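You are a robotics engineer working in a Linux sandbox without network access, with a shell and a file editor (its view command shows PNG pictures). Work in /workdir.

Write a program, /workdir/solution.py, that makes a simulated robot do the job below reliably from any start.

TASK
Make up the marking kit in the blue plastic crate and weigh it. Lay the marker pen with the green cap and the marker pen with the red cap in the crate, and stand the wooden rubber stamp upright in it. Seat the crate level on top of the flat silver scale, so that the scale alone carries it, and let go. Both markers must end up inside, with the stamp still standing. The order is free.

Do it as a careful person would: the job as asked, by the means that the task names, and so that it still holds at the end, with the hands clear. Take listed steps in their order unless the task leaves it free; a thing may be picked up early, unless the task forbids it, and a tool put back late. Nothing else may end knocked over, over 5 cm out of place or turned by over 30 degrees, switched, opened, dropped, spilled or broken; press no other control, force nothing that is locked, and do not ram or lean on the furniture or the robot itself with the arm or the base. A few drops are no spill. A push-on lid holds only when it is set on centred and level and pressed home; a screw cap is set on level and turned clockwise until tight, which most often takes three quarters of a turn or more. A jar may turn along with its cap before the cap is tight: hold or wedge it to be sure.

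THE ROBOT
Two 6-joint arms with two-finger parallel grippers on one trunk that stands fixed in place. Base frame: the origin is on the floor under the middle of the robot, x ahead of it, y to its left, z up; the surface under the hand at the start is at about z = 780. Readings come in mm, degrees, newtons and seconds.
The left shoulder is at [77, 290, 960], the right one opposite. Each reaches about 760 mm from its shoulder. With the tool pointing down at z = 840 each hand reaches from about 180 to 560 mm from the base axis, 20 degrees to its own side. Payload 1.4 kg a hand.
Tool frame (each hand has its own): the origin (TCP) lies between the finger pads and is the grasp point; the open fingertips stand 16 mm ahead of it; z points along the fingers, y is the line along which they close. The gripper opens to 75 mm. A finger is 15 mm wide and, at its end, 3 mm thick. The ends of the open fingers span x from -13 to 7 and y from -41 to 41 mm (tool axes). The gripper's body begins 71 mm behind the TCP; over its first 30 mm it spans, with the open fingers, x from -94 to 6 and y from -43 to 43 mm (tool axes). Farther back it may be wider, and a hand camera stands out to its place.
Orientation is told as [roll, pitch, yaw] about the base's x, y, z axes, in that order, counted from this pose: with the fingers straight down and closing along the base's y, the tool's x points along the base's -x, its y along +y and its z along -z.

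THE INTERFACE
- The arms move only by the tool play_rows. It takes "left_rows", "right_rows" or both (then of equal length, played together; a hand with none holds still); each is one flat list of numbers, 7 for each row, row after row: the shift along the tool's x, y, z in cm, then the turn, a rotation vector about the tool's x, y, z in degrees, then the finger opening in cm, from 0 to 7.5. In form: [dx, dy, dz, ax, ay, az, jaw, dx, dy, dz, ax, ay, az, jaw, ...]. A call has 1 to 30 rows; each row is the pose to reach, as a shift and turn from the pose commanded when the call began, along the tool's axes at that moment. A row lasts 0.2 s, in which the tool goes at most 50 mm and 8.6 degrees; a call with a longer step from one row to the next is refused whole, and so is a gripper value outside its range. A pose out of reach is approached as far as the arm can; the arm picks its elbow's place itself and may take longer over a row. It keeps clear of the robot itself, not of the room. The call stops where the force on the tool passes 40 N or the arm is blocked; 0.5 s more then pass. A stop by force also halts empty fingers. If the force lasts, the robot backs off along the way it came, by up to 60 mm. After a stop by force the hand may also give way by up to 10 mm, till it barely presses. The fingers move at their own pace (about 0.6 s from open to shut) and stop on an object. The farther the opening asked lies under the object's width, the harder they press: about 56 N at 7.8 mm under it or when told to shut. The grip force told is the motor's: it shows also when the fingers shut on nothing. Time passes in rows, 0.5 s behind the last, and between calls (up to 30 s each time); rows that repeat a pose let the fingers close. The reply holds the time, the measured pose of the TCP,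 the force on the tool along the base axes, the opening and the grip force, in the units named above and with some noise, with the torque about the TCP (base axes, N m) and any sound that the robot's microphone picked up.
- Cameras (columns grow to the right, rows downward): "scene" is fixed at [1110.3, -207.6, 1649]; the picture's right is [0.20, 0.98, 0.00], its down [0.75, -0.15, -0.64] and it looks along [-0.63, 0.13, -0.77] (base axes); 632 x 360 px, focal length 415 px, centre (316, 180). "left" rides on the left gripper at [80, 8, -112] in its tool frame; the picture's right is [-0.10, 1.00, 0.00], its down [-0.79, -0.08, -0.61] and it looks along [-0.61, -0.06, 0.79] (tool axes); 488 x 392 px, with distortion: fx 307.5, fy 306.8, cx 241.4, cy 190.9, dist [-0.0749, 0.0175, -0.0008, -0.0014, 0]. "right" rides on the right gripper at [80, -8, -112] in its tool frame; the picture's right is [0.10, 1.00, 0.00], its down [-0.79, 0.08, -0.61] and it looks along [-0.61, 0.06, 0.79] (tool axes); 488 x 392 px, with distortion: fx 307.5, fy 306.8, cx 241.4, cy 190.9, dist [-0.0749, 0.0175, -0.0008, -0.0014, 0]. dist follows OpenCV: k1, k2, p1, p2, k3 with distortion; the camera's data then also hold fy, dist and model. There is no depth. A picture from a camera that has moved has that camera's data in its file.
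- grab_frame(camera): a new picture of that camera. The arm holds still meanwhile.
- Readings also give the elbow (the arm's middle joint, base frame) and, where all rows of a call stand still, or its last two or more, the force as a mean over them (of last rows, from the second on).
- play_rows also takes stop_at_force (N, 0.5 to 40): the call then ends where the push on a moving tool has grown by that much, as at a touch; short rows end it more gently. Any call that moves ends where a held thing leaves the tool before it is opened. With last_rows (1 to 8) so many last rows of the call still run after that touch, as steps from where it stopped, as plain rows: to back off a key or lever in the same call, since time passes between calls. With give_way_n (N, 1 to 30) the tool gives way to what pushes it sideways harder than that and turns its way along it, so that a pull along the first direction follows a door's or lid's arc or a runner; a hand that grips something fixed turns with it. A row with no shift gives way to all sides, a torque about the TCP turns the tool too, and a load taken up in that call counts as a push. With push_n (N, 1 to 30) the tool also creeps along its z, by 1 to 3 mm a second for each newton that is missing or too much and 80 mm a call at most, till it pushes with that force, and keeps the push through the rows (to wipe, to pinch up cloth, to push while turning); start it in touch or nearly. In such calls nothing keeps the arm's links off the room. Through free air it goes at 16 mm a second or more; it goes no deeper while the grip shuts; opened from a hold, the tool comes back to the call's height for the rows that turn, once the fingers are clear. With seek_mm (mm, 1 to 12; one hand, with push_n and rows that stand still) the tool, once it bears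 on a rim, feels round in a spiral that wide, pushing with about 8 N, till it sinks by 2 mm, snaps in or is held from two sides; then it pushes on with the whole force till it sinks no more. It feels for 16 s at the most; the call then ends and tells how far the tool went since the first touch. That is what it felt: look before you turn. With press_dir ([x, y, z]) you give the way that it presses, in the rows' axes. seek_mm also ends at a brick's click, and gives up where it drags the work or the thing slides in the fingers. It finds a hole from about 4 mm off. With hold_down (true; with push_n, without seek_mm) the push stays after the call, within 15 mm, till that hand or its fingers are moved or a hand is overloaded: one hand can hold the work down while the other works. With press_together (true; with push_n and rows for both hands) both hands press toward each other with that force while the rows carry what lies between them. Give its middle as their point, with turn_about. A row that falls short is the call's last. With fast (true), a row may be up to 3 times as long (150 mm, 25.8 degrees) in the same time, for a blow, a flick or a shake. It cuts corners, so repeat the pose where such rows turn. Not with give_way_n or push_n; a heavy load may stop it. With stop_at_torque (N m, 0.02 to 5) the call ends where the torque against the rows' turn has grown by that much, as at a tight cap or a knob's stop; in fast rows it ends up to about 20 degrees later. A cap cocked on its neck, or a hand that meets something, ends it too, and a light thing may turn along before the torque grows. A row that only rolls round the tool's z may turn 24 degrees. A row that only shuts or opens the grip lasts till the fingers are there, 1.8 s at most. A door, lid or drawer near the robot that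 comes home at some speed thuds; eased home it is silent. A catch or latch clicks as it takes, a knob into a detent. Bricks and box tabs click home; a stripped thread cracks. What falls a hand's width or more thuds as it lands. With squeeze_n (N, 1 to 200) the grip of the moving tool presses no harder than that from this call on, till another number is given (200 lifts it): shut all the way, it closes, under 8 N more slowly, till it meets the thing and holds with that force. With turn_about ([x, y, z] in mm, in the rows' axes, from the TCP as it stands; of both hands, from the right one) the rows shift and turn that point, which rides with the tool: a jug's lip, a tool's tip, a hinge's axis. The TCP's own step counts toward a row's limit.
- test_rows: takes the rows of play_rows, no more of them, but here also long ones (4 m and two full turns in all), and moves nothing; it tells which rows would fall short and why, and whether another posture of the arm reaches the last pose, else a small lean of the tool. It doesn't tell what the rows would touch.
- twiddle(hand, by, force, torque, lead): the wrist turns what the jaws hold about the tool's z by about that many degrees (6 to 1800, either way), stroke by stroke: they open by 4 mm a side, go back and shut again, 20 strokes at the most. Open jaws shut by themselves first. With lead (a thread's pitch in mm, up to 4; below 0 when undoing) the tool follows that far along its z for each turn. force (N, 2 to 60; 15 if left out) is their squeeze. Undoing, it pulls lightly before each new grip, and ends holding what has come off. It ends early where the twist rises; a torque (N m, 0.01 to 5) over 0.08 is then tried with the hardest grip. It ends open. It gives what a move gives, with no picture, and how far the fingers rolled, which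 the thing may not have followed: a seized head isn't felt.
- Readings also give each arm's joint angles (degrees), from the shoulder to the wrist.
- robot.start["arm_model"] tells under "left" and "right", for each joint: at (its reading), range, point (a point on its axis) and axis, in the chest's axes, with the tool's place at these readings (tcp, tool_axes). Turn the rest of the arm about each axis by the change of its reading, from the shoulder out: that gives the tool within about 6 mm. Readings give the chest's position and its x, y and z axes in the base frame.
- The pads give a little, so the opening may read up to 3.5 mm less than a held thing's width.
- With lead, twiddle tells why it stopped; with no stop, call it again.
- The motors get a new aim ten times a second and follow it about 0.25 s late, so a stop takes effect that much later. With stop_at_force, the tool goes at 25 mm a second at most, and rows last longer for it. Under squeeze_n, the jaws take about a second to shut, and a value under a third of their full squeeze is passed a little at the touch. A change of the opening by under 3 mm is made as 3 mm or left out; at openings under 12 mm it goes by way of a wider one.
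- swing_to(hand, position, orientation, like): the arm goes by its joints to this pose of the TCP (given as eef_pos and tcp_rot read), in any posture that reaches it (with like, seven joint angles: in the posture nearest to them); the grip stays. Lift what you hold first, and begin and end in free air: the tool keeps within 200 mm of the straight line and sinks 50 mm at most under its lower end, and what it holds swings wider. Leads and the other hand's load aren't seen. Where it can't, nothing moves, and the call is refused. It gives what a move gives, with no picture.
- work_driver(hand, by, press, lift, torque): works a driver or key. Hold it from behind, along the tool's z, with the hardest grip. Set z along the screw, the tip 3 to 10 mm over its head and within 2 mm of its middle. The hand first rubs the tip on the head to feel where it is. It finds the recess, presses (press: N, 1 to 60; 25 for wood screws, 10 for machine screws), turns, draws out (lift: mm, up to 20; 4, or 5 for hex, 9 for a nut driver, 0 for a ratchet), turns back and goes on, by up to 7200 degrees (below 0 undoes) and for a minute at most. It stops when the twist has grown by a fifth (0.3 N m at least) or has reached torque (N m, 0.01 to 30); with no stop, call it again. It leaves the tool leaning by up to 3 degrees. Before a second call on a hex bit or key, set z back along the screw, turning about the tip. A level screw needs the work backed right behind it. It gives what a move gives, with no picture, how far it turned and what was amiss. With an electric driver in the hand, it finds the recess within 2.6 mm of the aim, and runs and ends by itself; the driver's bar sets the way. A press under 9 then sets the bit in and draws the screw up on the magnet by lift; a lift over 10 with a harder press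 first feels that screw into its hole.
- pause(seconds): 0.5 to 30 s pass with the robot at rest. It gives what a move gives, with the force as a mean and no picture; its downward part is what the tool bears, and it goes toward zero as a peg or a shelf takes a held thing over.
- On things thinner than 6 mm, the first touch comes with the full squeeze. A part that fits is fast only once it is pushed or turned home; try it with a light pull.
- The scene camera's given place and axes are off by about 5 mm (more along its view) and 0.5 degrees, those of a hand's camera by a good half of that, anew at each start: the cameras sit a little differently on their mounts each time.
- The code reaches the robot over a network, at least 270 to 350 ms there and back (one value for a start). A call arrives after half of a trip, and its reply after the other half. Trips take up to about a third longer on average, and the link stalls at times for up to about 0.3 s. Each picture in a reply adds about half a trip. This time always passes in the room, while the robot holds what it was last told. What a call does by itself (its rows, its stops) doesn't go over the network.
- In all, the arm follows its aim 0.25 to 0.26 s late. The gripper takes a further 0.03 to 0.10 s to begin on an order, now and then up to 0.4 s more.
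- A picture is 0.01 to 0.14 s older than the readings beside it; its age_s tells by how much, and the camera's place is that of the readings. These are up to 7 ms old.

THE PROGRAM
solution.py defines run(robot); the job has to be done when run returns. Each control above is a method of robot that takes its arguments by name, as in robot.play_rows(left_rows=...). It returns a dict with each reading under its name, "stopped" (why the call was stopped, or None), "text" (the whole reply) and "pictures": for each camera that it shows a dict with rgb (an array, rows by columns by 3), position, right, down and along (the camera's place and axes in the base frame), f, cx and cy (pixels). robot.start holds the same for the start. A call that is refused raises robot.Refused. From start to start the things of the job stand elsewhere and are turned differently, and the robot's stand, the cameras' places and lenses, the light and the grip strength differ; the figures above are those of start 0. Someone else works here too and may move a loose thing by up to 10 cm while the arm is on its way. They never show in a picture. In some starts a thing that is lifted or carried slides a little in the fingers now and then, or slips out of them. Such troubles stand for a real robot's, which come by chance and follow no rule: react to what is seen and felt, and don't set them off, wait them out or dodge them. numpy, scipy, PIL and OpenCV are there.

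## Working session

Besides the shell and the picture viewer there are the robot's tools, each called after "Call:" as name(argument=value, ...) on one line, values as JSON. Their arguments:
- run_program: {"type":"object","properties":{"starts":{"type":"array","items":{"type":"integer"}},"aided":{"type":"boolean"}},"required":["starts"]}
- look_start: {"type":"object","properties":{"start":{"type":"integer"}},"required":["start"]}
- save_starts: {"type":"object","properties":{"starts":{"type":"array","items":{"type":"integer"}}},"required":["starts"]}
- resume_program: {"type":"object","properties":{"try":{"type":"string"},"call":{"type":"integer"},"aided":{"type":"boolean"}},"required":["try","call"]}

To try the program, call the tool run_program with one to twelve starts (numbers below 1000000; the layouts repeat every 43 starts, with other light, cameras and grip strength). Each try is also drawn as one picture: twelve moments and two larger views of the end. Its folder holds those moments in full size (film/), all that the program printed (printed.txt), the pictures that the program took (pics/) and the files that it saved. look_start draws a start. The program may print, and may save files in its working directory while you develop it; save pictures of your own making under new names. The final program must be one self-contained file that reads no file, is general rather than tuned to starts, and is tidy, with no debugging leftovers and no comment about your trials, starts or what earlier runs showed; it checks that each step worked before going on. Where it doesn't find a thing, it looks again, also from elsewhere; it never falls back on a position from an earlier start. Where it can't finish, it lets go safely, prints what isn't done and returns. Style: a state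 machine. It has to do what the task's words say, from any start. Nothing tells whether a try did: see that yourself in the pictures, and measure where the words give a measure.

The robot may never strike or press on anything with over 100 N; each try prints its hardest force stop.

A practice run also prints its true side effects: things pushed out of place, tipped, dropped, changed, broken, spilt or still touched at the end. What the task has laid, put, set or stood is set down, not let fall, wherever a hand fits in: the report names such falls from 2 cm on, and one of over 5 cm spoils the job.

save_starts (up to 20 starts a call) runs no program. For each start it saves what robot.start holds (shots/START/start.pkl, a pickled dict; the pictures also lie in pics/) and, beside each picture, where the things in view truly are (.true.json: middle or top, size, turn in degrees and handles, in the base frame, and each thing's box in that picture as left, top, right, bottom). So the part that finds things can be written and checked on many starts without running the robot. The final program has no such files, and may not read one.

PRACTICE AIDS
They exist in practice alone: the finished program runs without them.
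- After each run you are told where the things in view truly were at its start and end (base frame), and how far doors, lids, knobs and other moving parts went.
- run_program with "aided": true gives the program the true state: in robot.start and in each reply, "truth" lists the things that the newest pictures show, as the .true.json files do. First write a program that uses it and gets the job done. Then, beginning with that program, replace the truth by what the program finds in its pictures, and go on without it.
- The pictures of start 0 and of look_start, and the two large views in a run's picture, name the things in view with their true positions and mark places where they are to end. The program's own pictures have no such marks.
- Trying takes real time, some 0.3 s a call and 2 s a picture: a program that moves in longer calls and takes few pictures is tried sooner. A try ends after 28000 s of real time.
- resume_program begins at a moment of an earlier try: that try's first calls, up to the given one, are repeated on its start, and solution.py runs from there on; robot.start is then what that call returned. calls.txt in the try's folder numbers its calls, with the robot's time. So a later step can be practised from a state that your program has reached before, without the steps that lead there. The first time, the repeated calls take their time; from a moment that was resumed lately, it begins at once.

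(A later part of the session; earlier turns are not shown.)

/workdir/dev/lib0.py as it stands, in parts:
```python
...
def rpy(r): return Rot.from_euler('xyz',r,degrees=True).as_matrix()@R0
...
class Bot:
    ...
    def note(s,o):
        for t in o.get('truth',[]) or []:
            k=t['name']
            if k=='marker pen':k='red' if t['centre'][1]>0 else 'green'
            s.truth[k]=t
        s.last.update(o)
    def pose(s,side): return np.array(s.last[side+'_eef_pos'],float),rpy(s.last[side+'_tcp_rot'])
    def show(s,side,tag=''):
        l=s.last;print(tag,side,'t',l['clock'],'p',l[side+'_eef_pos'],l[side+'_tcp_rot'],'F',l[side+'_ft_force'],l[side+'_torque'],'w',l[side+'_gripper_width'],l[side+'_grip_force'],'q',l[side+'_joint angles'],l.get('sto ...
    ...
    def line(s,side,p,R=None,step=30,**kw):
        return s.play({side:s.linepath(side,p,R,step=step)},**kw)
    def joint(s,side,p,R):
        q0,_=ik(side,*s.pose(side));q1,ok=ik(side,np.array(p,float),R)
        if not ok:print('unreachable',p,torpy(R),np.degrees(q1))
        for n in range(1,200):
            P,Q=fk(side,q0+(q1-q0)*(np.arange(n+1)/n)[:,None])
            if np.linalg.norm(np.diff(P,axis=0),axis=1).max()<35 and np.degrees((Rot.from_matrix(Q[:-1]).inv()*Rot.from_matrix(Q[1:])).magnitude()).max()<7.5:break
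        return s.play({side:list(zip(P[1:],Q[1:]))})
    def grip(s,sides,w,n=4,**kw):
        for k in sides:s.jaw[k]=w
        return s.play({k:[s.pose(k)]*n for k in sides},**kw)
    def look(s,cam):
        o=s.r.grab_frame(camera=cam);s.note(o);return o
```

```bash
cd /workdir; ls runs/003_start0 runs/003_start0/*/; head -c 4500 runs/003_start0/printed.txt | cut -c1-900; head -5 runs/003_start0/calls.txt | cut -c1-300
```

```text
runs/003_start0:
calls.txt
film
film.png
pics
printed.txt
solution.py

runs/003_start0/film/:
00_0s.png
01_6s.png
02_12s.png
03_13s.png
04_17s.png
05_18s.png
06_22s.png
07_24s.png
08_26s.png
09_30s.png
10_39s.png
11_40s.png

runs/003_start0/pics/:
000_left.json
000_left.png
000_right.json
000_right.png
000_scene.json
000_scene.png
005_right.json
005_right.png
006_scene.json
006_scene.png
009_right.json
009_right.png
010_scene.json
010_scene.png
012_right.json
012_right.png
013_scene.json
013_scene.png
015_scene.json
015_scene.png
017_scene.json
017_scene.png
019_scene.json
019_scene.png
021_scene.json
021_scene.png
023_scene.json
023_scene.png
025_right.json
025_right.png
026_scene.json
026_scene.png
031_scene.json
031_scene.png
dict_keys(['stopped', 'text', 'clock', 'left_eef_pos', 'left_tcp_rot', 'left_ft_force', 'left_torque', 'left_gripper_width', 'left_grip_force', 'left_joint angles', 'left_elbow', 'right_eef_pos', 'right_tcp_rot', 'right_ft_force', 'right_torque', 'right_gripper_width', 'right_grip_force', 'right_joint angles', 'right_elbow', 'chest position', 'chest axes', 'truth', 'pictures', 'arm_model'])
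{'green': {'name': 'marker pen', 'centre': [373.0, -314.0, 789.0], 'size': [135.0, 20.0, 18.0], 'yaw': 159.0, 'tilt': 0, 'foot_top_z': [780.0, 798.0]}, 'route crate': {'name': 'route crate', 'top': [616.0, -50.0, 792.0], 'size': [362.0, 262.0], 'yaw': 0.0}, 'red': {'name': 'marker pen', 'centre': [564.0, 260.0, 789.0], 'size': [135.0, 20.0, 18.0], 'yaw': -67.0, 'tilt': 0, 'foot_top_z': [780.0, 798.0]}, 'rubber stamp': {'name': 'rubber stamp', 'centre': [397.0, 147.0, 819.0], 'size': [62.0, 32.0, 78.0], 'yaw': -112.0, 'tilt': 0, 'foot_top_z': [780.0, 858.0], 'handles': [[397.0, 147.0, 841.0]]}, 'plastic crate': {'name': 'plastic crate', 'centre': [616.0, -50.0, 865.0], 'size': [400.0, 300.0, 170.0], 'yaw': 0.0, 'tilt': 0, 'foot_top_z': [780.0, 950.0], 'handles': [[421.0, -50.0, 935.0], [811.0, -50.0, 935.0]]}, 'kitchen scale': {'name': 'kitchen scale', 'centre': [610.0, -350.0, 789.0], 's
 left t 2.3 p [251.0, 353.4, 1000.8] [0.2, -0.3, 0.0] F [5.1, -0.4, 2.5] [0.13, -0.03, 0.05] w 75.0 0.0 q [-12.6, -6.9, 0.0, 106.3, 80.3, 90.2, -12.6] None
dict_keys(['stopped', 'text', 'clock', 'left_eef_pos', 'left_tcp_rot', 'left_ft_force', 'left_torque', 'left_gripper_width', 'left_grip_force', 'left_joint angles', 'left_elbow', 'right_eef_pos', 'right_tcp_rot', 'right_ft_force', 'right_torque', 'right_gripper_width', 'right_grip_force', 'right_joint angles', 'right_elbow', 'chest position', 'chest axes', 'truth', 'pictures', 'arm_model', "left joints allow a turn about the tool's z of"]) clock: 2.3
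left_eef_pos: [251.0, 353.4, 1000.8]
left_tcp_rot: [0.2, -0.3, 0.0]
left_ft_force: [5.1, -0.4, 2.5]
left_torque: [0.13, -0.03, 0.05]
left_gripper_width: 75.0
left_grip_force: 0.0
left_joint angles: [-12.6, -6.9, 0.0, 106.3, 80.3, 90.2, -12.6]
left_elbow: [49.0, 296.9, 1222.1]
right_eef_pos: [326.1, -222.3, 999.2]
right_tcp_rot: [0.4, -0.1, 0.0]
right_ft_force: [0.2, -0.4, -0.6]
right_torque: [0.0, -0.04, 0.02]
right_gripper_width: 75.0
right_grip_force: 0.1
right_joint angles: [13.9, 10.4, 0.0, 88.9, 80.6, 89.6, 13.9]
right_elbow: [125.9, -283.9, 1220.0]
left joints allow a turn about the tool's z of: [110.0, -140.0]
chest position: [0.0, -0.1, 960.0]
chest axes: [[1.0, 0.0, 0.0], [0.0, 1.0, 0.0], [0.0, 0.0, 1.0]]
-90 [ 29.5  35.9  52.5  91.5  90.  119.5]
90 [ 38.9  58.   13.8 108.3  90.  -51.1]
unreachable [np.float64(424.0), np.float64(-50.0), 1000] [ 0.  0. 90.] [ 38.9  58.   13.8 108.3  90.  -51.1]
 right t 4.0 p [368.3, -186.3, 1014.5] [0.2, -0.5, 24.5] F [-7.3, -3.4, -4.9] [0.06, -0.06, 0.05] w 75.0 0.1 q [20.7, 23.1, 0.0, 68.7, 87.8, 89.7, -3.8] None
 right t 5.5 p [376.6, -159.1, 1008.2] [0.2, -0.9, 37.6] F [-4.9, -3.5, -2.8] [0.02, -0.04, -0.02] w 75.0 0.1 q [25.3, 26.9, 0.0, 64.5, 87.7, 89.6, -12.3] None
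STOP stopped in row 8 (right hand): the force on the tool changed by as much as was asked; the commanded pose now lies on the row's line, as far along as the tool got
 right t 12.0 p [389.6, -121.7, 967.0] [-1.2, 7.2, 69.0] F [3.1, 2.4, 3.9] [-0.09, -0.12, 0.04] w 74.9 0.0 q [34.5, 37.4, 0.0, 59.5, 88.4, 95.1, -34.4] stopped in row 8 (right hand): the force on the tool changed by as much as was asked; the commanded pose now lies on the row's line, as far along as the tool got
 right t 15.6 p [395.6, -115.6, 965.1] [-1.7, 4.9, 69.0] F [2.0, 1.0, -0.2] [-0.03, -0.02, 0.02] w 0.0 43.0 q [34.3, 37.2, 0.0, 59.6, 86.3, 94.2, -34.7] None
{'name': 'plastic crate', 'centre': [614.0, -49.0, 865.0], 'size': [400.0, 300.0, 170.0], 'yaw': -1.0, 'tilt': 0, 'foot_top_z': [780.0, 950.0], 'handles': [[419.0, -47.0, 935.0], [809.0, -51.0, 935.0]]}
 right t 18.0 p [394.2, -117.0, 970.7] [-1.5, 5.1, 69.1] F [2.0, 0.4, 0.3] [-0.04, -0.05, 0.0] w 0.0 43.3 q [34.3, 37.2, 0.0, 58.4, 87.8, 94.2, -34.7] None
{'name': 'plastic crate', 'centre': [614.0, -49.0, 865.0]
1 2.3 s play_rows
2 4.0 s play_rows
3 5.5 s play_rows
4 5.9 s grab_frame
5 6.5 s grab_frame
```

View /workdir/runs/003_start0/film.png

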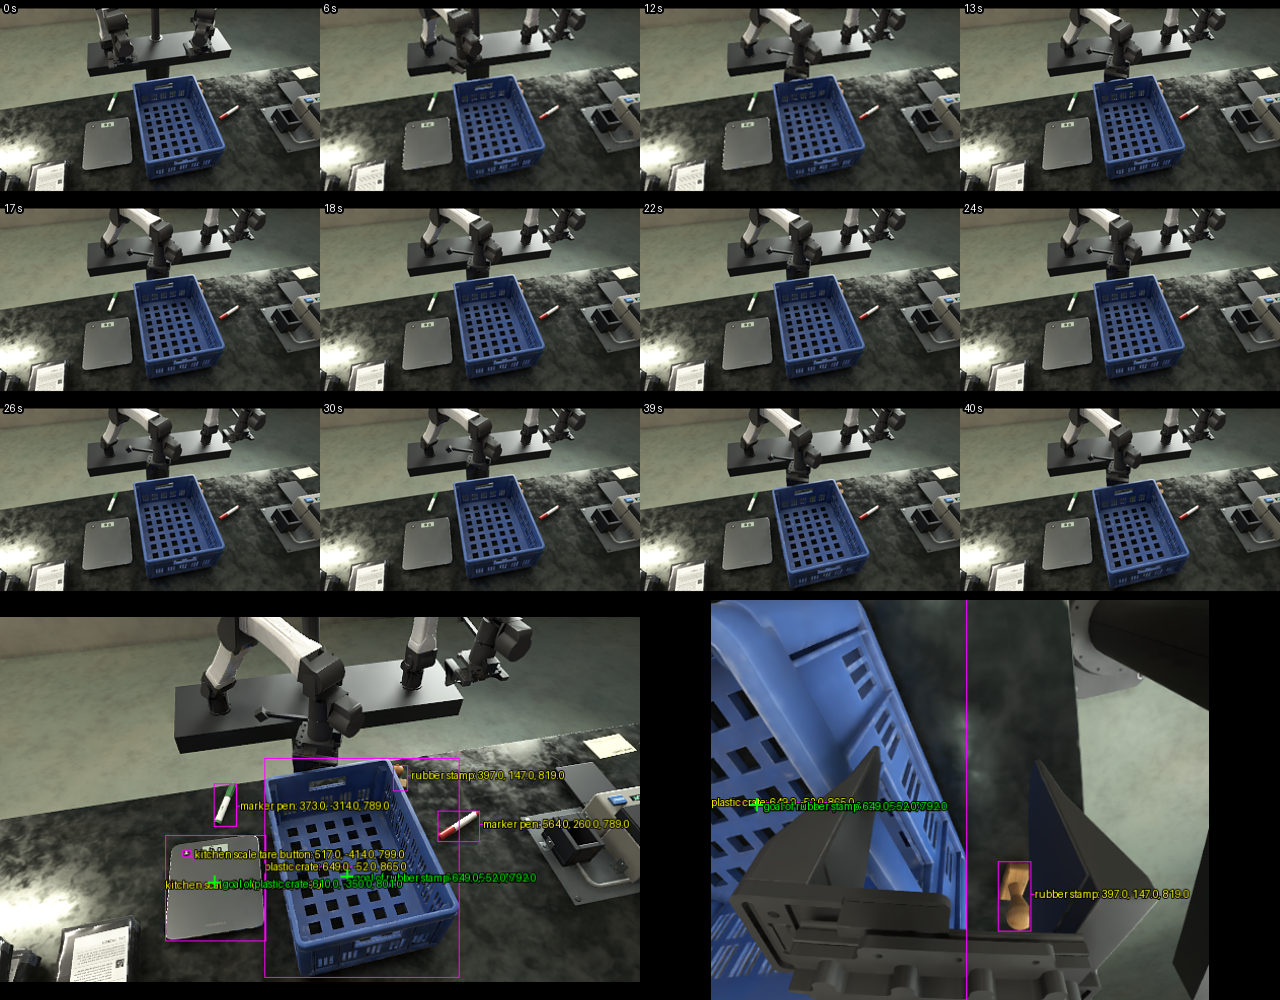

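```bash
cd /workdir; cat > dev/e1.py <<'E'
def cr(b):
    b.look('scene');t=b.truth['plastic crate'];print('   crate',t['centre'],t['yaw'],t['tilt'],t['foot_top_z'],t['handles'])
def run(robot):
    b=Bot(robot)
    c=np.array(b.truth['plastic crate']['centre'])
    b.line('left',[250,350,1000])
    R=rpy([0,0,90])
    b.joint('right',[c[0]-193,c[1],985],R);b.line('right',[c[0]-193,c[1],985],R);b.show('right')
    b.look('right')
    b.line('right',[c[0]-193,c[1],895],R,step=15);b.show('right')
    b.look('right')
    b.grip(['right'],0,6);b.show('right')
    b.look('right');cr(b)
    for k in range(5):
        p,R=b.pose('right');b.line('right',p+[0,0,15],step=5);b.show('right');cr(b)
    b.look('right')
    for k in range(4):
        p,R=b.pose('right');b.line('right',p,Rot.from_rotvec([0,-4,0],degrees=True).as_matrix()@R,step=5);b.show('right');cr(b)
    b.note(robot.pause(seconds=3));b.show('right');b.look('right');cr(b)
    b.line('right',[c[0]-193,c[1],895],rpy([0,0,90]),step=5);b.show('right');cr(b)
    b.grip(['right'],75);b.line('right',[c[0]-193,c[1],985],rpy([0,0,90]));cr(b)
    c=np.array(b.truth['plastic crate']['centre'])
    R=rpy([0,-25,0])
    b.joint('right',[c[0]-30,c[1]-143,985],R);b.line('right',[c[0]-30,c[1]-143,985],R);b.show('right');b.look('right')
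    b.line('right',[c[0],c[1]-143,915],R,step=15);b.show('right');b.look('right')
    b.grip(['right'],0,6);b.show('right');cr(b)
    for k in range(5):
        p,R=b.pose('right');b.line('right',p+[0,0,15],step=5);b.show('right');cr(b)
    b.look('right')
    for k in range(3):
        p,R=b.pose('right');b.line('right',p,Rot.from_rotvec([4,0,0],degrees=True).as_matrix()@R,step=5);b.show('right');cr(b)
    b.line('right',[c[0],c[1]-143,915],rpy([0,-25,0]),step=5);b.show('right');cr(b)
    b.grip(['right'],75);b.line('right',[c[0]-30,c[1]-143,985]);cr(b)
E
cat dev/lib0.py dev/e1.py > solution.py
```

```text
(no output)
```

Call:
run_program(starts=[18], aided=true)

```text
start 18: the program ran to its end; ended at 77 s after 65 calls; force stops 0; side effects: none; picture: runs/004_start18/film.png
truly, at the start (base frame, mm): marker pen middle [279.0, -410.0, 789.0], turned 68.0 degrees; route crate top [497.0, -50.0, 792.0], turned 0.0 degrees; marker pen middle [594.0, 221.0, 789.0], turned 134.0 degrees; rubber stamp middle [300.0, 197.0, 819.0], turned -91.0 degrees; plastic crate middle [497.0, -50.0, 865.0], turned 0.0 degrees; kitchen scale middle [497.0, -320.0, 789.0], turned 90.0 degrees; kitchen scale tare button middle [587.0, -252.0, 799.0], slid to -0.0 (shut 0.0, open 2.0)
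truly, at the end (base frame, mm): marker pen middle [279.0, -410.0, 789.0], turned 68.0 degrees; route crate top [502.0, -46.0, 792.0], turned 0.0 degrees; marker pen middle [594.0, 221.0, 789.0], turned 134.0 degrees; rubber stamp middle [300.0, 197.0, 819.0], turned -91.0 degrees; plastic crate middle [502.0, -46.0, 865.0], turned 0.0 degrees; kitchen scale middle [497.0, -320.0, 789.0], turned 90.0 degrees; kitchen scale tare button middle [587.0, -252.0, 799.0], slid to -0.0 (shut 0.0, open 2.0); print key middle [575.0, 620.0, 871.0], slid to -0.0 (shut 0.0, open 3.0)
truly, parts that move: kitchen scale tare button slides from 0 (shut) to 2 (open) mm: -0 at the start, -0 to -0 on the way, -0 at the end; print key slides from 0 (shut) to 3 (open) mm: -0 at the start, -0 to -0 on the way, -0 at the end
0] 1.0 0 [780.0, 950.0] [[315.0, -49.0, 935.0], [705.0, -42.0, 935.0]]
 right t 55.6 p [511.0, -184.6, 923.4] [2.7, -25.2, -1.6] F [-5.8, -1.6, -5.4] [0.53, -0.24, 0.06] w 9.9 54.2 q [14.5, 29.9, 0.0, 80.6, 44.5, 94.1, 14.6] None
   crate [510.0, -45.0, 867.0] 1.0 1 [780.0, 954.0] [[315.0, -47.0, 937.0], [705.0, -41.0, 937.0]]
 right t 57.6 p [509.8, -184.6, 932.8] [1.8, -24.4, -1.0] F [-5.1, -2.0, -6.7] [0.21, -0.37, 0.01] w 9.9 53.6 q [14.7, 30.4, 0.0, 77.4, 48.1, 94.6, 14.3] None
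   crate [509.0, -45.0, 871.0] 1.0 3 [780.0, 963.0] [[314.0, -44.0, 941.0], [704.0, -39.0, 941.0]]
 right t 59.6 p [507.9, -189.1, 942.9] [-0.1, -23.8, -0.4] F [-5.7, -1.7, -8.7] [0.0, -0.49, 0.01] w 9.9 54.3 q [14.8, 30.6, 0.0, 74.5, 51.8, 96.1, 13.9] None
   crate [507.0, -52.0, 876.0] 1.0 5 [779.0, 973.0] [[312.0, -48.0, 946.0], [702.0, -44.0, 946.0]]
 right t 61.6 p [505.8, -195.0, 954.9] [-2.2, -22.9, 0.5] F [-7.8, -2.7, -10.7] [-0.34, -0.52, 0.03] w 9.9 53.9 q [14.8, 31.1, 0.0, 70.9, 56.2, 97.7, 13.3] None
   crate [505.0, -61.0, 882.0] 1.0 7 [779.0, 985.0] [[310.0, -54.0, 952.0], [700.0, -50.0, 952.0]]
 right t 63.6 p [503.0, -199.2, 964.8] [-3.8, -21.9, 0.9] F [-5.5, -1.4, -10.8] [-0.49, -0.54, 0.01] w 9.9 54.3 q [14.8, 31.7, 0.0, 67.5, 60.3, 98.8, 13.0] None
   crate [502.0, -67.0, 888.0] 0.0 9 [779.0, 997.0] [[308.0, -58.0, 959.0], [698.0, -55.0, 955.0]]
 right t 65.8 p [503.1, -204.5, 962.9] [-2.0, -21.3, 0.0] F [10.5, 3.8, -2.3] [-0.84, -0.36, -0.05] w 9.9 54.1 q [13.5, 31.7, 0.0, 67.8, 60.2, 96.8, 12.6] None
   crate [502.0, -71.0, 887.0] 0.0 8 [779.0, 996.0] [[308.0, -62.0, 961.0], [698.0, -62.0, 952.0]]
 right t 67.4 p [502.5, -210.0, 953.1] [1.2, -20.1, -1.8] F [12.9, 3.8, -5.7] [-0.97, -0.26, -0.07] w 9.9 53.9 q [11.5, 31.5, 0.0, 70.2, 58.4, 93.4, 12.6] None
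   crate [502.0, -73.0, 884.0] -1.0 5 [778.0, 990.0] [[310.0, -65.0, 962.0], [700.0, -70.0, 946.0]]
 right t 69.0 p [500.2, -211.9, 948.3] [4.1, -19.2, -3.0] F [9.3, 3.4, -5.6] [-1.22, -0.19, -0.09] w 10.4 54.3 q [10.2, 31.1, 0.0, 72.0, 57.2, 90.3, 12.4] None
   crate [501.0, -74.0, 882.0] -2.0 5 [778.0, 986.0] [[310.0, -64.0, 961.0], [699.0, -74.0, 943.0]]
 right t 72.2 p [502.5, -182.3, 927.5] [4.2, -23.2, -1.7] F [4.0, -1.8, -3.4] [-0.25, 0.58, 0.09] w 9.9 54.4 q [14.3, 29.6, 0.0, 79.7, 47.3, 92.2, 14.7] None
   crate [502.0, -45.0, 868.0] 0.0 1 [780.0, 956.0] [[307.0, -45.0, 938.0], [697.0, -42.0, 938.0]]
   crate [502.0, -46.0, 865.0] 0.0 0 [780.0, 950.0] [[307.0, -48.0, 935.0], [697.0, -44.0, 935.0]]
```

```bash
cd /workdir; cat runs/*start18/printed.txt | cut -c1-220; ls runs runs/*start18/pics | grep -v json | tr '\n' ' '
```

```text
 right t 7.1 p [304.6, -49.7, 986.1] [-0.2, 0.0, 89.9] F [0.7, -1.4, 1.6] [0.01, 0.03, -0.03] w 74.9 0.2 q [50.3, 24.9, 0.0, 72.7, 82.2, 90.2, -39.6] None
 right t 9.9 p [303.7, -49.6, 898.0] [-0.5, -0.4, 90.0] F [-0.4, -0.1, 2.5] [0.0, 0.05, -0.04] w 74.9 0.1 q [50.5, 25.6, 0.0, 91.8, 61.9, 90.1, -39.6] None
 right t 12.9 p [300.2, -51.1, 895.5] [0.4, 0.2, 89.7] F [-0.5, 0.7, 1.1] [0.13, -0.38, 0.0] w 10.4 54.2 q [50.6, 26.1, 0.0, 91.8, 62.5, 89.8, -39.1] None
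   crate [500.0, -50.0, 865.0] 0.0 0 [780.0, 950.0] [[305.0, -51.0, 935.0], [695.0, -50.0, 935.0]]
 right t 15.5 p [300.4, -50.8, 900.1] [0.3, 0.4, 89.6] F [-4.1, -4.0, -6.1] [0.13, -0.36, -0.12] w 10.4 54.1 q [50.6, 26.0, 0.0, 90.8, 63.7, 90.0, -38.9] None
   crate [501.0, -50.0, 867.0] 0.0 1 [780.0, 954.0] [[307.0, -50.0, 939.0], [697.0, -50.0, 935.0]]
 right t 17.4 p [303.5, -50.2, 911.3] [-0.1, 0.6, 89.4] F [-1.8, -1.3, -6.4] [0.12, -0.33, -0.13] w 9.9 53.7 q [50.5, 26.0, 0.0, 88.3, 66.1, 90.5, -38.9] None
   crate [503.0, -49.0, 872.0] 0.0 2 [780.0, 965.0] [[311.0, -49.0, 950.0], [701.0, -50.0, 935.0]]
 right t 19.4 p [304.6, -50.0, 923.2] [0.1, 0.7, 89.3] F [-1.9, -2.0, -7.6] [-0.04, -0.03, -0.16] w 9.9 53.7 q [50.3, 26.0, 0.0, 85.7, 69.0, 90.3, -39.0] None
   crate [504.0, -49.0, 878.0] 0.0 4 [779.0, 977.0] [[314.0, -49.0, 961.0], [703.0, -49.0, 934.0]]
 right t 21.4 p [299.4, -50.6, 937.0] [1.9, 0.8, 89.6] F [-0.5, -1.7, -9.3] [0.0, 0.25, -0.08] w 9.9 54.1 q [50.3, 25.9, 0.0, 82.6, 73.3, 89.0, -39.3] None
   crate [496.0, -48.0, 885.0] 0.0 6 [779.0, 990.0] [[310.0, -49.0, 975.0], [698.0, -47.0, 934.0]]
 right t 23.4 p [293.9, -51.9, 950.2] [3.8, 0.9, 89.9] F [-4.3, -6.6, -11.2] [-0.11, 0.73, -0.05] w 9.9 54.1 q [50.3, 25.9, 0.0, 79.7, 77.5, 87.6, -39.7] None
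   crate [489.0, -48.0, 891.0] 1.0 8 [779.0, 1004.0] [[305.0, -50.0, 988.0], [692.0, -46.0, 933.0]]
 right t 25.6 p [290.1, -50.0, 944.0] [2.6, 0.9, 89.7] F [2.8, -0.2, -7.6] [0.22, 0.97, -0.04] w 9.9 54.5 q [51.2, 25.0, 0.0, 82.4, 75.0, 88.5, -38.5] None
   crate [486.0, -47.0, 888.0] 0.0 7 [779.0, 997.0] [[301.0, -49.0, 981.0], [688.0, -46.0, 933.0]]
 right t 27.2 p [280.1, -50.8, 940.5] [1.7, 0.8, 90.3] F [6.6, 7.2, -5.7] [0.17, 1.19, -0.05] w 9.9 53.8 q [52.8, 22.7, 0.0, 86.4, 72.5, 89.1, -37.5] None
   crate [475.0, -46.0, 886.0] 1.0 6 [779.0, 993.0] [[289.0, -50.0, 977.0], [677.0, -42.0, 934.0]]
 right t 28.8 p [271.1, -53.6, 936.1] [0.6, 1.6, 91.2] F [0.9, -0.2, -10.3] [0.19, 1.64, 0.11] w 9.9 54.0 q [54.3, 21.0, 0.0, 89.9, 70.7, 90.5, -36.8] None
   crate [466.0, -46.0, 885.0] 2.0 6 [779.0, 990.0] [[279.0, -52.0, 973.0], [667.0, -37.0, 936.0]]
 right t 30.4 p [262.4, -56.2, 931.6] [-0.8, 2.5, 92.2] F [3.7, 5.0, -9.2] [-0.15, 2.04, 0.08] w 9.9 54.3 q [56.0, 19.5, 0.0, 93.1, 68.9, 92.1, -36.1] None
   crate [458.0, -45.0, 884.0] 3.0 5 [780.0, 988.0] [[270.0, -54.0, 968.0], [658.0, -31.0, 939.0]]
 right t 34.7 p [262.3, -56.3, 931.5] [-0.7, 2.5, 92.2] F [3.2, 4.4, -9.0] [-0.17, 1.97, 0.13] w 9.9 54.1 q [56.0, 19.5, 0.0, 93.2, 68.9, 92.1, -36.1] None
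   crate [458.0, -45.0, 884.0] 3.0 5 [780.0, 988.0] [[269.0, -54.0, 968.0], [658.0, -31.0, 939.0]]
 right t 39.1 p [310.5, -55.0, 913.7] [-2.9, -0.3, 89.4] F [-2.7, -2.7, -6.7] [-0.25, 1.45, -0.01] w 9.9 54.3 q [49.9, 23.8, 0.0, 90.8, 63.3, 92.0, -39.5] None
   crate [506.0, -49.0, 874.0] 1.0 2 [779.0, 970.0] [[314.0, -53.0, 952.0], [704.0, -47.0, 937.0]]
   crate [510.0, -47.0, 865.0] 1.0 0 [780.0, 950.0] [[315.0, -49.0, 935.0], [705.0, -44.0, 935.0]]
 right t 48.2 p [480.3, -189.5, 983.6] [-0.2, -24.8, 0.1] F [5.3, 2.2, 3.2] [0.0, 0.06, 0.0] w 74.9 0.0 q [15.9, 23.3, 0.0, 76.3, 56.5, 96.7, 14.4] None
 right t 50.6 p [510.6, -188.6, 920.6] [0.0, -25.6, -0.7] F [-0.6, 0.7, 1.7] [-0.04, 0.04, -0.05] w 74.9 0.0 q [14.9, 30.0, 0.0, 81.1, 44.2, 96.7, 14.2] None
 right t 53.6 p [511.3, -185.6, 919.1] [2.2, -25.5, -1.6] F [2.8, -0.1, 2.4] [0.53, 0.04, 0.04] w 10.4 53.9 q [14.5, 29.9, 0.0, 81.5, 43.4, 94.7, 14.6] None
   crate [510.0, -46.0, 865.0] 1.0 0 [780.0, 950.0] [[315.0, -49.0, 935.0], [705.0, -42.0, 935.0]]
 right t 55.6 p [511.0, -184.6, 923.4] [2.7, -25.2, -1.6] F [-5.8, -1.6, -5.4] [0.53, -0.24, 0.06] w 9.9 54.2 q [14.5, 29.9, 0.0, 80.6, 44.5, 94.1, 14.6] None
   crate [510.0, -45.0, 867.0] 1.0 1 [780.0, 954.0] [[315.0, -47.0, 937.0], [705.0, -41.0, 937.0]]
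 right t 57.6 p [509.8, -184.6, 932.8] [1.8, -24.4, -1.0] F [-5.1, -2.0, -6.7] [0.21, -0.37, 0.01] w 9.9 53.6 q [14.7, 30.4, 0.0, 77.4, 48.1, 94.6, 14.3] None
   crate [509.0, -45.0, 871.0] 1.0 3 [780.0, 963.0] [[314.0, -44.0, 941.0], [704.0, -39.0, 941.0]]
 right t 59.6 p [507.9, -189.1, 942.9] [-0.1, -23.8, -0.4] F [-5.7, -1.7, -8.7] [0.0, -0.49, 0.01] w 9.9 54.3 q [14.8, 30.6, 0.0, 74.5, 51.8, 96.1, 13.9] None
   crate [507.0, -52.0, 876.0] 1.0 5 [779.0, 973.0] [[312.0, -48.0, 946.0], [702.0, -44.0, 946.0]]
 right t 61.6 p [505.8, -195.0, 954.9] [-2.2, -22.9, 0.5] F [-7.8, -2.7, -10.7] [-0.34, -0.52, 0.03] w 9.9 53.9 q [14.8, 31.1, 0.0, 70.9, 56.2, 97.7, 13.3] None
   crate [505.0, -61.0, 882.0] 1.0 7 [779.0, 985.0] [[310.0, -54.0, 952.0], [700.0, -50.0, 952.0]]
 right t 63.6 p [503.0, -199.2, 964.8] [-3.8, -21.9, 0.9] F [-5.5, -1.4, -10.8] [-0.49, -0.54, 0.01] w 9.9 54.3 q [14.8, 31.7, 0.0, 67.5, 60.3, 98.8, 13.0] None
   crate [502.0, -67.0, 888.0] 0.0 9 [779.0, 997.0] [[308.0, -58.0, 959.0], [698.0, -55.0, 955.0]]
 right t 65.8 p [503.1, -204.5, 962.9] [-2.0, -21.3, 0.0] F [10.5, 3.8, -2.3] [-0.84, -0.36, -0.05] w 9.9 54.1 q [13.5, 31.7, 0.0, 67.8, 60.2, 96.8, 12.6] None
   crate [502.0, -71.0, 887.0] 0.0 8 [779.0, 996.0] [[308.0, -62.0, 961.0], [698.0, -62.0, 952.0]]
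 right t 67.4 p [502.5, -210.0, 953.1] [1.2, -20.1, -1.8] F [12.9, 3.8, -5.7] [-0.97, -0.26, -0.07] w 9.9 53.9 q [11.5, 31.5, 0.0, 70.2, 58.4, 93.4, 12.6] None
   crate [502.0, -73.0, 884.0] -1.0 5 [778.0, 990.0] [[310.0, -65.0, 962.0], [700.0, -70.0, 946.0]]
 right t 69.0 p [500.2, -211.9, 948.3] [4.1, -19.2, -3.0] F [9.3, 3.4, -5.6] [-1.22, -0.19, -0.09] w 10.4 54.3 q [10.2, 31.1, 0.0, 72.0, 57.2, 90.3, 12.4] None
   crate [501.0, -74.0, 882.0] -2.0 5 [778.0, 986.0] [[310.0, -64.0, 961.0], [699.0, -74.0, 943.0]]
 right t 72.2 p [502.5, -182.3, 927.5] [4.2, -23.2, -1.7] F [4.0, -1.8, -3.4] [-0.25, 0.58, 0.09] w 9.9 54.4 q [14.3, 29.6, 0.0, 79.7, 47.3, 92.2, 14.7] None
   crate [502.0, -45.0, 868.0] 0.0 1 [780.0, 956.0] [[307.0, -45.0, 938.0], [697.0, -42.0, 938.0]]
   crate [502.0, -46.0, 865.0] 0.0 0 [780.0, 950.0] [[307.0, -48.0, 935.0], [697.0, -44.0, 935.0]]
runs: 003_start0 004_start18  runs/004_start18/pics: 000_left.png 000_right.png 000_scene.png 005_right.png 007_right.png 010_right.png 011_scene.png 013_scene.png 015_scene.png 017_scene.png 019_scene.png 021_scene.png 022_right.png 024_scene.png 026_scene.png 028_scene.png 030_scene.png 032_right.png 033_scene.png 035_scene.png 038_scene.png 041_right.png 044_right.png 047_scene.png 049_scene.png 051_scene.png 053_scene.png 055_scene.png 057_scene.png 058_right.png 060_scene.png 062_scene.png 064_scene.png 066_scene.png 069_scene.png 
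```

```bash
cd /workdir; cat > dev/mont.py <<'E'
import sys
from PIL import Image,ImageDraw
def mont(fs,cols=4,out='dev/v.png',sc=1):
    ims=[Image.open(f).convert('RGB') for f in fs];w=max(i.width for i in ims);h=max(i.height for i in ims)
    w=int(w*sc);h=int(h*sc)
    M=Image.new('RGB',(w*min(cols,len(ims)),h*((len(ims)+cols-1)//cols)))
    for k,(i,f) in enumerate(zip(ims,fs)):
        i=i.resize((int(i.width*sc),int(i.height*sc)),Image.LANCZOS);ImageDraw.Draw(i).text((3,3),f.replace('runs/','').replace('pics/','')[-28:],fill=(255,255,0));M.paste(i,(k%cols*w,k//cols*h))
    M.save(out)
if __name__=='__main__':mont(sys.argv[3:],int(sys.argv[1]),sc=float(sys.argv[2]))
E
P=runs/004_start18/pics; python3 dev/mont.py 3 1 $P/0{05,07,10,41,44,58}_right.png
```

```text
(no output)
```

View /workdir/dev/v.png

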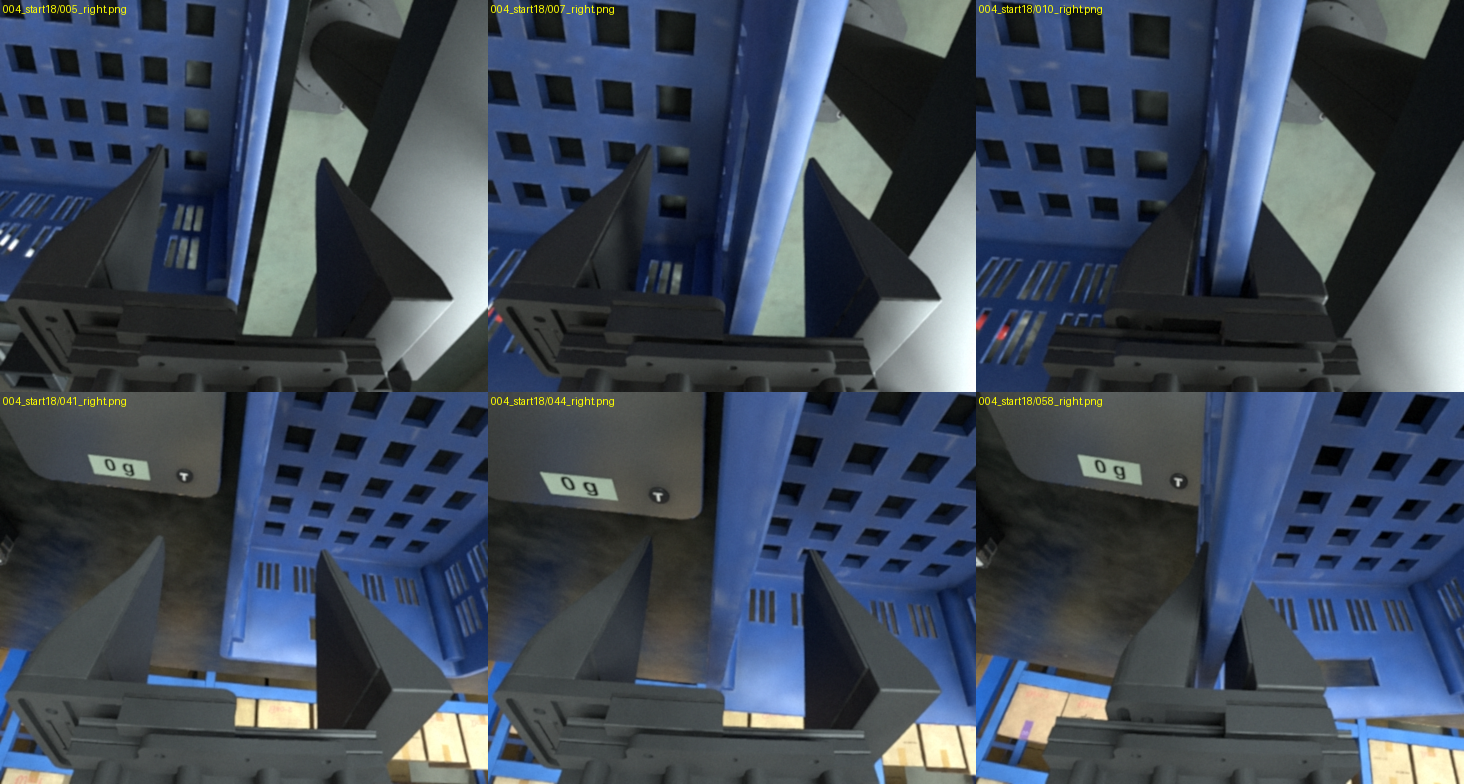

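```bash
cd /workdir; cat > dev/e1.py <<'E'
def cr(b,tag=''):
    b.look('scene');t=b.truth['plastic crate'];s=b.truth['kitchen scale'];l=b.last
    print(tag,l['right_eef_pos'],l['right_tcp_rot'],'F',l['right_ft_force'],l['right_torque'],'w',l['right_gripper_width'],'| crate',t['centre'],t['yaw'],t['tilt'],t['foot_top_z'],'scale',s['centre'],s['yaw'])
def run(robot):
    b=Bot(robot)
    t=b.truth['plastic crate'];c=np.array(t['centre']);yaw=(t['yaw']+90)%180-90
    s=np.array(b.truth['kitchen scale']['centre'])
    d,th=(0,28) if s[0]<600 else (-110,45)
    b.line('left',[250,350,1000])
    Z=Rot.from_euler('z',yaw,degrees=True).as_matrix()
    R=Z@rpy([0,-th,0]);g=np.array([c[0],c[1],0])+Z@[d,-144,925]
    a=g-R[:,2]*85
    b.joint('right',a,R);b.line('right',a,R);b.show('right')
    b.line('right',g,R,step=15);b.line('right',g,R,step=15);b.show('right')
    b.grip(['right'],0,6);cr(b,'grip')
    piv=np.array([c[0],c[1],0])+Z@[0,140,780]
    def pose(al,sh,yw=0):
        Y=Rot.from_euler('z',yw,degrees=True).as_matrix()
        X=Y@Z@Rot.from_euler('x',-al,degrees=True).as_matrix()@Z.T
        return piv+sh+X@(g-piv),X@R
    b.line('right',*pose(10,np.zeros(3)),step=5);cr(b,'lift')
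    b.line('right',*pose(10,np.zeros(3)),step=5);cr(b,'lift')
    D=s+[-15,20,0]-c;D[2]=0
    for k in range(1,9):
        b.line('right',*pose(10,D*k/8,-yaw*k/8),step=8);cr(b,'drag')
    b.line('right',*pose(4,D+[0,0,18],-yaw),step=5);cr(b,'down')
    b.line('right',*pose(0,D+[0,0,18],-yaw),step=5);cr(b,'down')
    b.grip(['right'],50);p,R=b.pose('right');b.line('right',p-R[:,2]*85);cr(b,'end')
E
cat dev/lib0.py dev/e1.py > solution.py
```

```text
(no output)
```

Call:
run_program(starts=[18,10], aided=true)

```text
start 18: the program ran to its end; ended at 45 s after 34 calls; force stops 0; side effects: none; picture: runs/005_start18/film.png
truly, at the start (base frame, mm): marker pen middle [279.0, -410.0, 789.0], turned 68.0 degrees; route crate top [497.0, -50.0, 792.0], turned 0.0 degrees; marker pen middle [594.0, 221.0, 789.0], turned 134.0 degrees; rubber stamp middle [300.0, 197.0, 819.0], turned -91.0 degrees; plastic crate middle [497.0, -50.0, 865.0], turned 0.0 degrees; kitchen scale middle [497.0, -320.0, 789.0], turned 90.0 degrees; kitchen scale tare button middle [587.0, -252.0, 799.0], slid to -0.0 (shut 0.0, open 2.0)
truly, at the end (base frame, mm): route crate top [470.0, -303.0, 810.0], turned 3.0 degrees; marker pen middle [594.0, 221.0, 789.0], turned 134.0 degrees; rubber stamp middle [300.0, 197.0, 819.0], turned -91.0 degrees; plastic crate middle [470.0, -303.0, 883.0], turned 3.0 degrees; kitchen scale middle [497.0, -320.0, 789.0], turned 90.0 degrees; wrapped parcel middle [652.0, -580.0, 812.0], turned -89.0 degrees; kitchen scale tare button middle [587.0, -252.0, 797.0], slid to 2.0 (shut 0.0, open 2.0); wrapped parcel middle [672.0, -803.0, 859.0], turned -84.0 degrees; print key middle [575.0, 620.0, 871.0], slid to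 -0.0 (shut 0.0, open 3.0)
truly, parts that move: kitchen scale tare button slides from 0 (shut) to 2 (open) mm: -0 at the start, -0 to 2 on the way, 2 at the end; print key slides from 0 (shut) to 3 (open) mm: -0 at the start, -0 to -0 on the way, -0 at the end
28.1, -1.8] F [1.3, -0.2, -0.6] [0.64, 0.11, -0.05] w 10.1 | crate [497.0, -49.0, 865.0] 1.0 0 [780.0, 950.0] scale [497.0, -320.0, 789.0] 90.0
lift [499.2, -159.6, 968.6] [-7.5, -28.0, 3.1] F [-5.5, -5.6, -3.4] [1.22, 0.42, -0.14] w 10.1 | crate [497.0, -32.0, 888.0] 1.0 10 [779.0, 997.0] scale [497.0, -320.0, 789.0] 90.0
lift [499.0, -157.0, 972.1] [-9.0, -28.1, 3.9] F [-7.3, -4.5, -3.7] [1.26, 0.2, -0.17] w 10.1 | crate [497.0, -30.0, 890.0] 1.0 11 [779.0, 1001.0] scale [497.0, -320.0, 789.0] 90.0
drag [500.4, -178.9, 969.5] [-9.1, -28.3, 4.6] F [6.1, 4.9, 0.4] [1.34, -0.02, -0.27] w 10.4 | crate [495.0, -47.0, 888.0] 2.0 10 [779.0, 997.0] scale [497.0, -320.0, 789.0] 90.0
drag [496.5, -226.0, 979.3] [-12.2, -28.0, 6.9] F [7.6, 5.1, -0.2] [1.12, -0.44, -0.07] w 10.4 | crate [487.0, -96.0, 893.0] 4.0 12 [779.0, 1007.0] scale [497.0, -320.0, 789.0] 90.0
drag [493.4, -262.5, 979.3] [-12.7, -27.7, 6.3] F [4.7, 3.8, -1.1] [0.94, -0.42, -0.05] w 10.4 | crate [485.0, -132.0, 893.0] 3.0 12 [779.0, 1007.0] scale [497.0, -320.0, 789.0] 90.0
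drag [487.6, -293.4, 975.9] [-11.9, -27.6, 5.2] F [8.1, 3.5, -0.5] [0.92, -0.44, -0.04] w 10.4 | crate [481.0, -161.0, 891.0] 3.0 11 [779.0, 1003.0] scale [497.0, -320.0, 789.0] 90.0
drag [487.5, -320.5, 974.9] [-11.7, -27.1, 5.8] F [6.0, 2.5, -1.4] [0.89, -0.5, -0.08] w 10.4 | crate [479.0, -186.0, 890.0] 3.0 11 [779.0, 1002.0] scale [497.0, -320.0, 789.0] 90.0
drag [482.7, -354.2, 974.8] [-11.7, -26.8, 5.6] F [2.6, 2.7, -2.1] [0.85, -0.44, -0.04] w 10.4 | crate [475.0, -219.0, 890.0] 3.0 11 [779.0, 1002.0] scale [497.0, -320.0, 789.0] 90.0
drag [478.7, -379.3, 972.5] [-10.5, -26.6, 5.1] F [5.6, 2.8, -0.5] [0.72, -0.15, -0.2] w 10.1 | crate [472.0, -241.0, 889.0] 2.0 10 [779.0, 1000.0] scale [497.0, -320.0, 789.0] 90.0
drag [473.6, -409.8, 974.8] [-9.7, -26.5, 4.9] F [-4.7, 5.6, -4.1] [0.78, -0.07, -0.14] w 9.9 | crate [467.0, -270.0, 893.0] 2.0 10 [783.0, 1003.0] scale [497.0, -320.0, 789.0] 90.0
down [475.9, -437.1, 965.2] [-5.8, -26.6, 3.6] F [-5.9, 4.9, -4.8] [0.63, -0.15, 0.01] w 9.9 | crate [469.0, -292.0, 892.0] 3.0 6 [790.0, 993.0] scale [497.0, -320.0, 789.0] 90.0
down [476.8, -449.9, 948.4] [-1.0, -26.7, 1.5] F [-7.1, 4.3, -3.0] [0.47, 0.07, 0.28] w 9.9 | crate [469.0, -300.0, 886.0] 3.0 2 [796.0, 976.0] scale [497.0, -320.0, 789.0] 90.0
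end [450.0, -462.7, 1026.3] [-7.6, -29.9, 2.1] F [0.6, 0.3, -1.9] [-0.02, -0.09, -0.01] w 49.9 | crate [470.0, -303.0, 883.0] 3.0 0 [798.0, 969.0] scale [497.0, -320.0, 789.0] 90.0

start 10: the program ran to its end; ended at 49 s after 34 calls; force stops 0; side effects: none; picture: runs/005_start10/film.png
truly, at the start (base frame, mm): marker pen middle [503.0, -394.0, 789.0], turned 111.0 degrees; route crate top [726.0, 15.0, 792.0], turned -170.0 degrees; marker pen middle [691.0, 248.0, 789.0], turned 24.0 degrees; rubber stamp middle [694.0, 349.0, 819.0], turned -27.0 degrees; plastic crate middle [726.0, 15.0, 865.0], turned -170.0 degrees; kitchen scale middle [768.0, -288.0, 789.0], turned 90.0 degrees
truly, at the end (base frame, mm): route crate top [712.0, -281.0, 810.0], turned -174.0 degrees; marker pen middle [691.0, 248.0, 789.0], turned 24.0 degrees; rubber stamp middle [694.0, 349.0, 819.0], turned -27.0 degrees; plastic crate middle [711.0, -281.0, 883.0], turned -174.0 degrees; kitchen scale middle [768.0, -288.0, 789.0], turned 90.0 degrees; wrapped parcel middle [878.0, -530.0, 812.0], turned -89.0 degrees
truly, parts that move: kitchen scale tare button slides from 0 (shut) to 2 (open) mm: -0 at the start, -0 to -0 on the way, -0 at the end
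 -0.3, -0.6] [0.34, 0.03, -0.4] w 9.8 | crate [726.0, 15.0, 865.0] -170.0 0 [780.0, 950.0] scale [768.0, -288.0, 789.0] 90.0
lift [641.0, -119.0, 968.3] [-9.4, -45.3, 14.9] F [-4.1, -3.2, -1.8] [1.09, 0.3, -0.36] w 9.8 | crate [723.0, 28.0, 884.0] -170.0 8 [779.0, 989.0] scale [768.0, -288.0, 789.0] 90.0
lift [640.0, -115.2, 974.4] [-11.8, -45.4, 17.0] F [6.9, 1.4, 3.3] [1.21, 0.7, -0.55] w 10.1 | crate [723.0, 31.0, 887.0] -170.0 9 [779.0, 995.0] scale [768.0, -288.0, 789.0] 90.0
drag [640.4, -128.3, 966.5] [-11.1, -45.7, 17.3] F [9.7, 6.1, 0.5] [1.41, 0.14, -0.71] w 10.4 | crate [721.0, 25.0, 883.0] -170.0 8 [779.0, 988.0] scale [768.0, -288.0, 789.0] 90.0
drag [639.6, -172.4, 977.7] [-14.6, -44.3, 22.5] F [7.6, 4.7, -0.4] [1.22, -0.36, -0.17] w 10.4 | crate [706.0, -15.0, 889.0] -164.0 10 [779.0, 1000.0] scale [768.0, -288.0, 789.0] 90.0
drag [626.3, -216.6, 976.7] [-14.6, -42.7, 18.8] F [6.2, 4.4, -1.8] [1.12, -0.3, 0.1] w 10.6 | crate [699.0, -62.0, 889.0] -166.0 10 [779.0, 999.0] scale [768.0, -288.0, 789.0] 90.0
drag [621.5, -252.2, 972.8] [-13.7, -42.7, 15.4] F [9.8, 3.7, 0.1] [1.21, -0.14, 0.23] w 10.6 | crate [701.0, -101.0, 887.0] -169.0 9 [779.0, 995.0] scale [768.0, -288.0, 789.0] 90.0
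drag [618.5, -284.5, 971.2] [-13.4, -42.6, 13.1] F [3.6, 3.1, -2.0] [1.27, -0.02, 0.15] w 10.6 | crate [703.0, -136.0, 886.0] -171.0 9 [779.0, 993.0] scale [768.0, -288.0, 789.0] 90.0
drag [615.4, -317.9, 970.9] [-13.5, -42.7, 11.9] F [5.2, 2.8, -0.8] [1.21, 0.32, -0.03] w 10.6 | crate [704.0, -172.0, 886.0] -173.0 9 [779.0, 993.0] scale [768.0, -288.0, 789.0] 90.0
drag [615.7, -341.3, 972.7] [-13.5, -42.9, 12.1] F [4.0, 5.3, -1.0] [0.96, 0.6, -0.02] w 10.4 | crate [705.0, -196.0, 887.0] -173.0 9 [779.0, 995.0] scale [768.0, -288.0, 789.0] 90.0
drag [613.1, -382.5, 975.2] [-12.3, -43.5, 9.7] F [-4.1, 4.7, -3.5] [1.09, 0.59, 0.21] w 10.4 | crate [706.0, -238.0, 893.0] -174.0 8 [785.0, 1002.0] scale [768.0, -288.0, 789.0] 90.0
down [611.7, -407.7, 965.6] [-7.6, -43.4, 5.2] F [-7.3, 5.5, -4.5] [0.83, 0.62, 0.23] w 10.4 | crate [707.0, -262.0, 891.0] -176.0 5 [792.0, 990.0] scale [768.0, -288.0, 789.0] 90.0
down [613.2, -425.1, 947.9] [-1.3, -43.7, 0.4] F [-2.6, 3.0, -0.6] [0.81, 0.94, 0.44] w 10.4 | crate [709.0, -275.0, 885.0] -176.0 1 [796.0, 974.0] scale [768.0, -288.0, 789.0] 90.0
end [580.3, -444.4, 1034.1] [-13.0, -53.2, 5.4] F [2.5, -0.1, 0.6] [0.04, -0.14, 0.06] w 50.4 | crate [711.0, -281.0, 883.0] -174.0 0 [798.0, 969.0] scale [768.0, -288.0, 789.0] 90.0
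```

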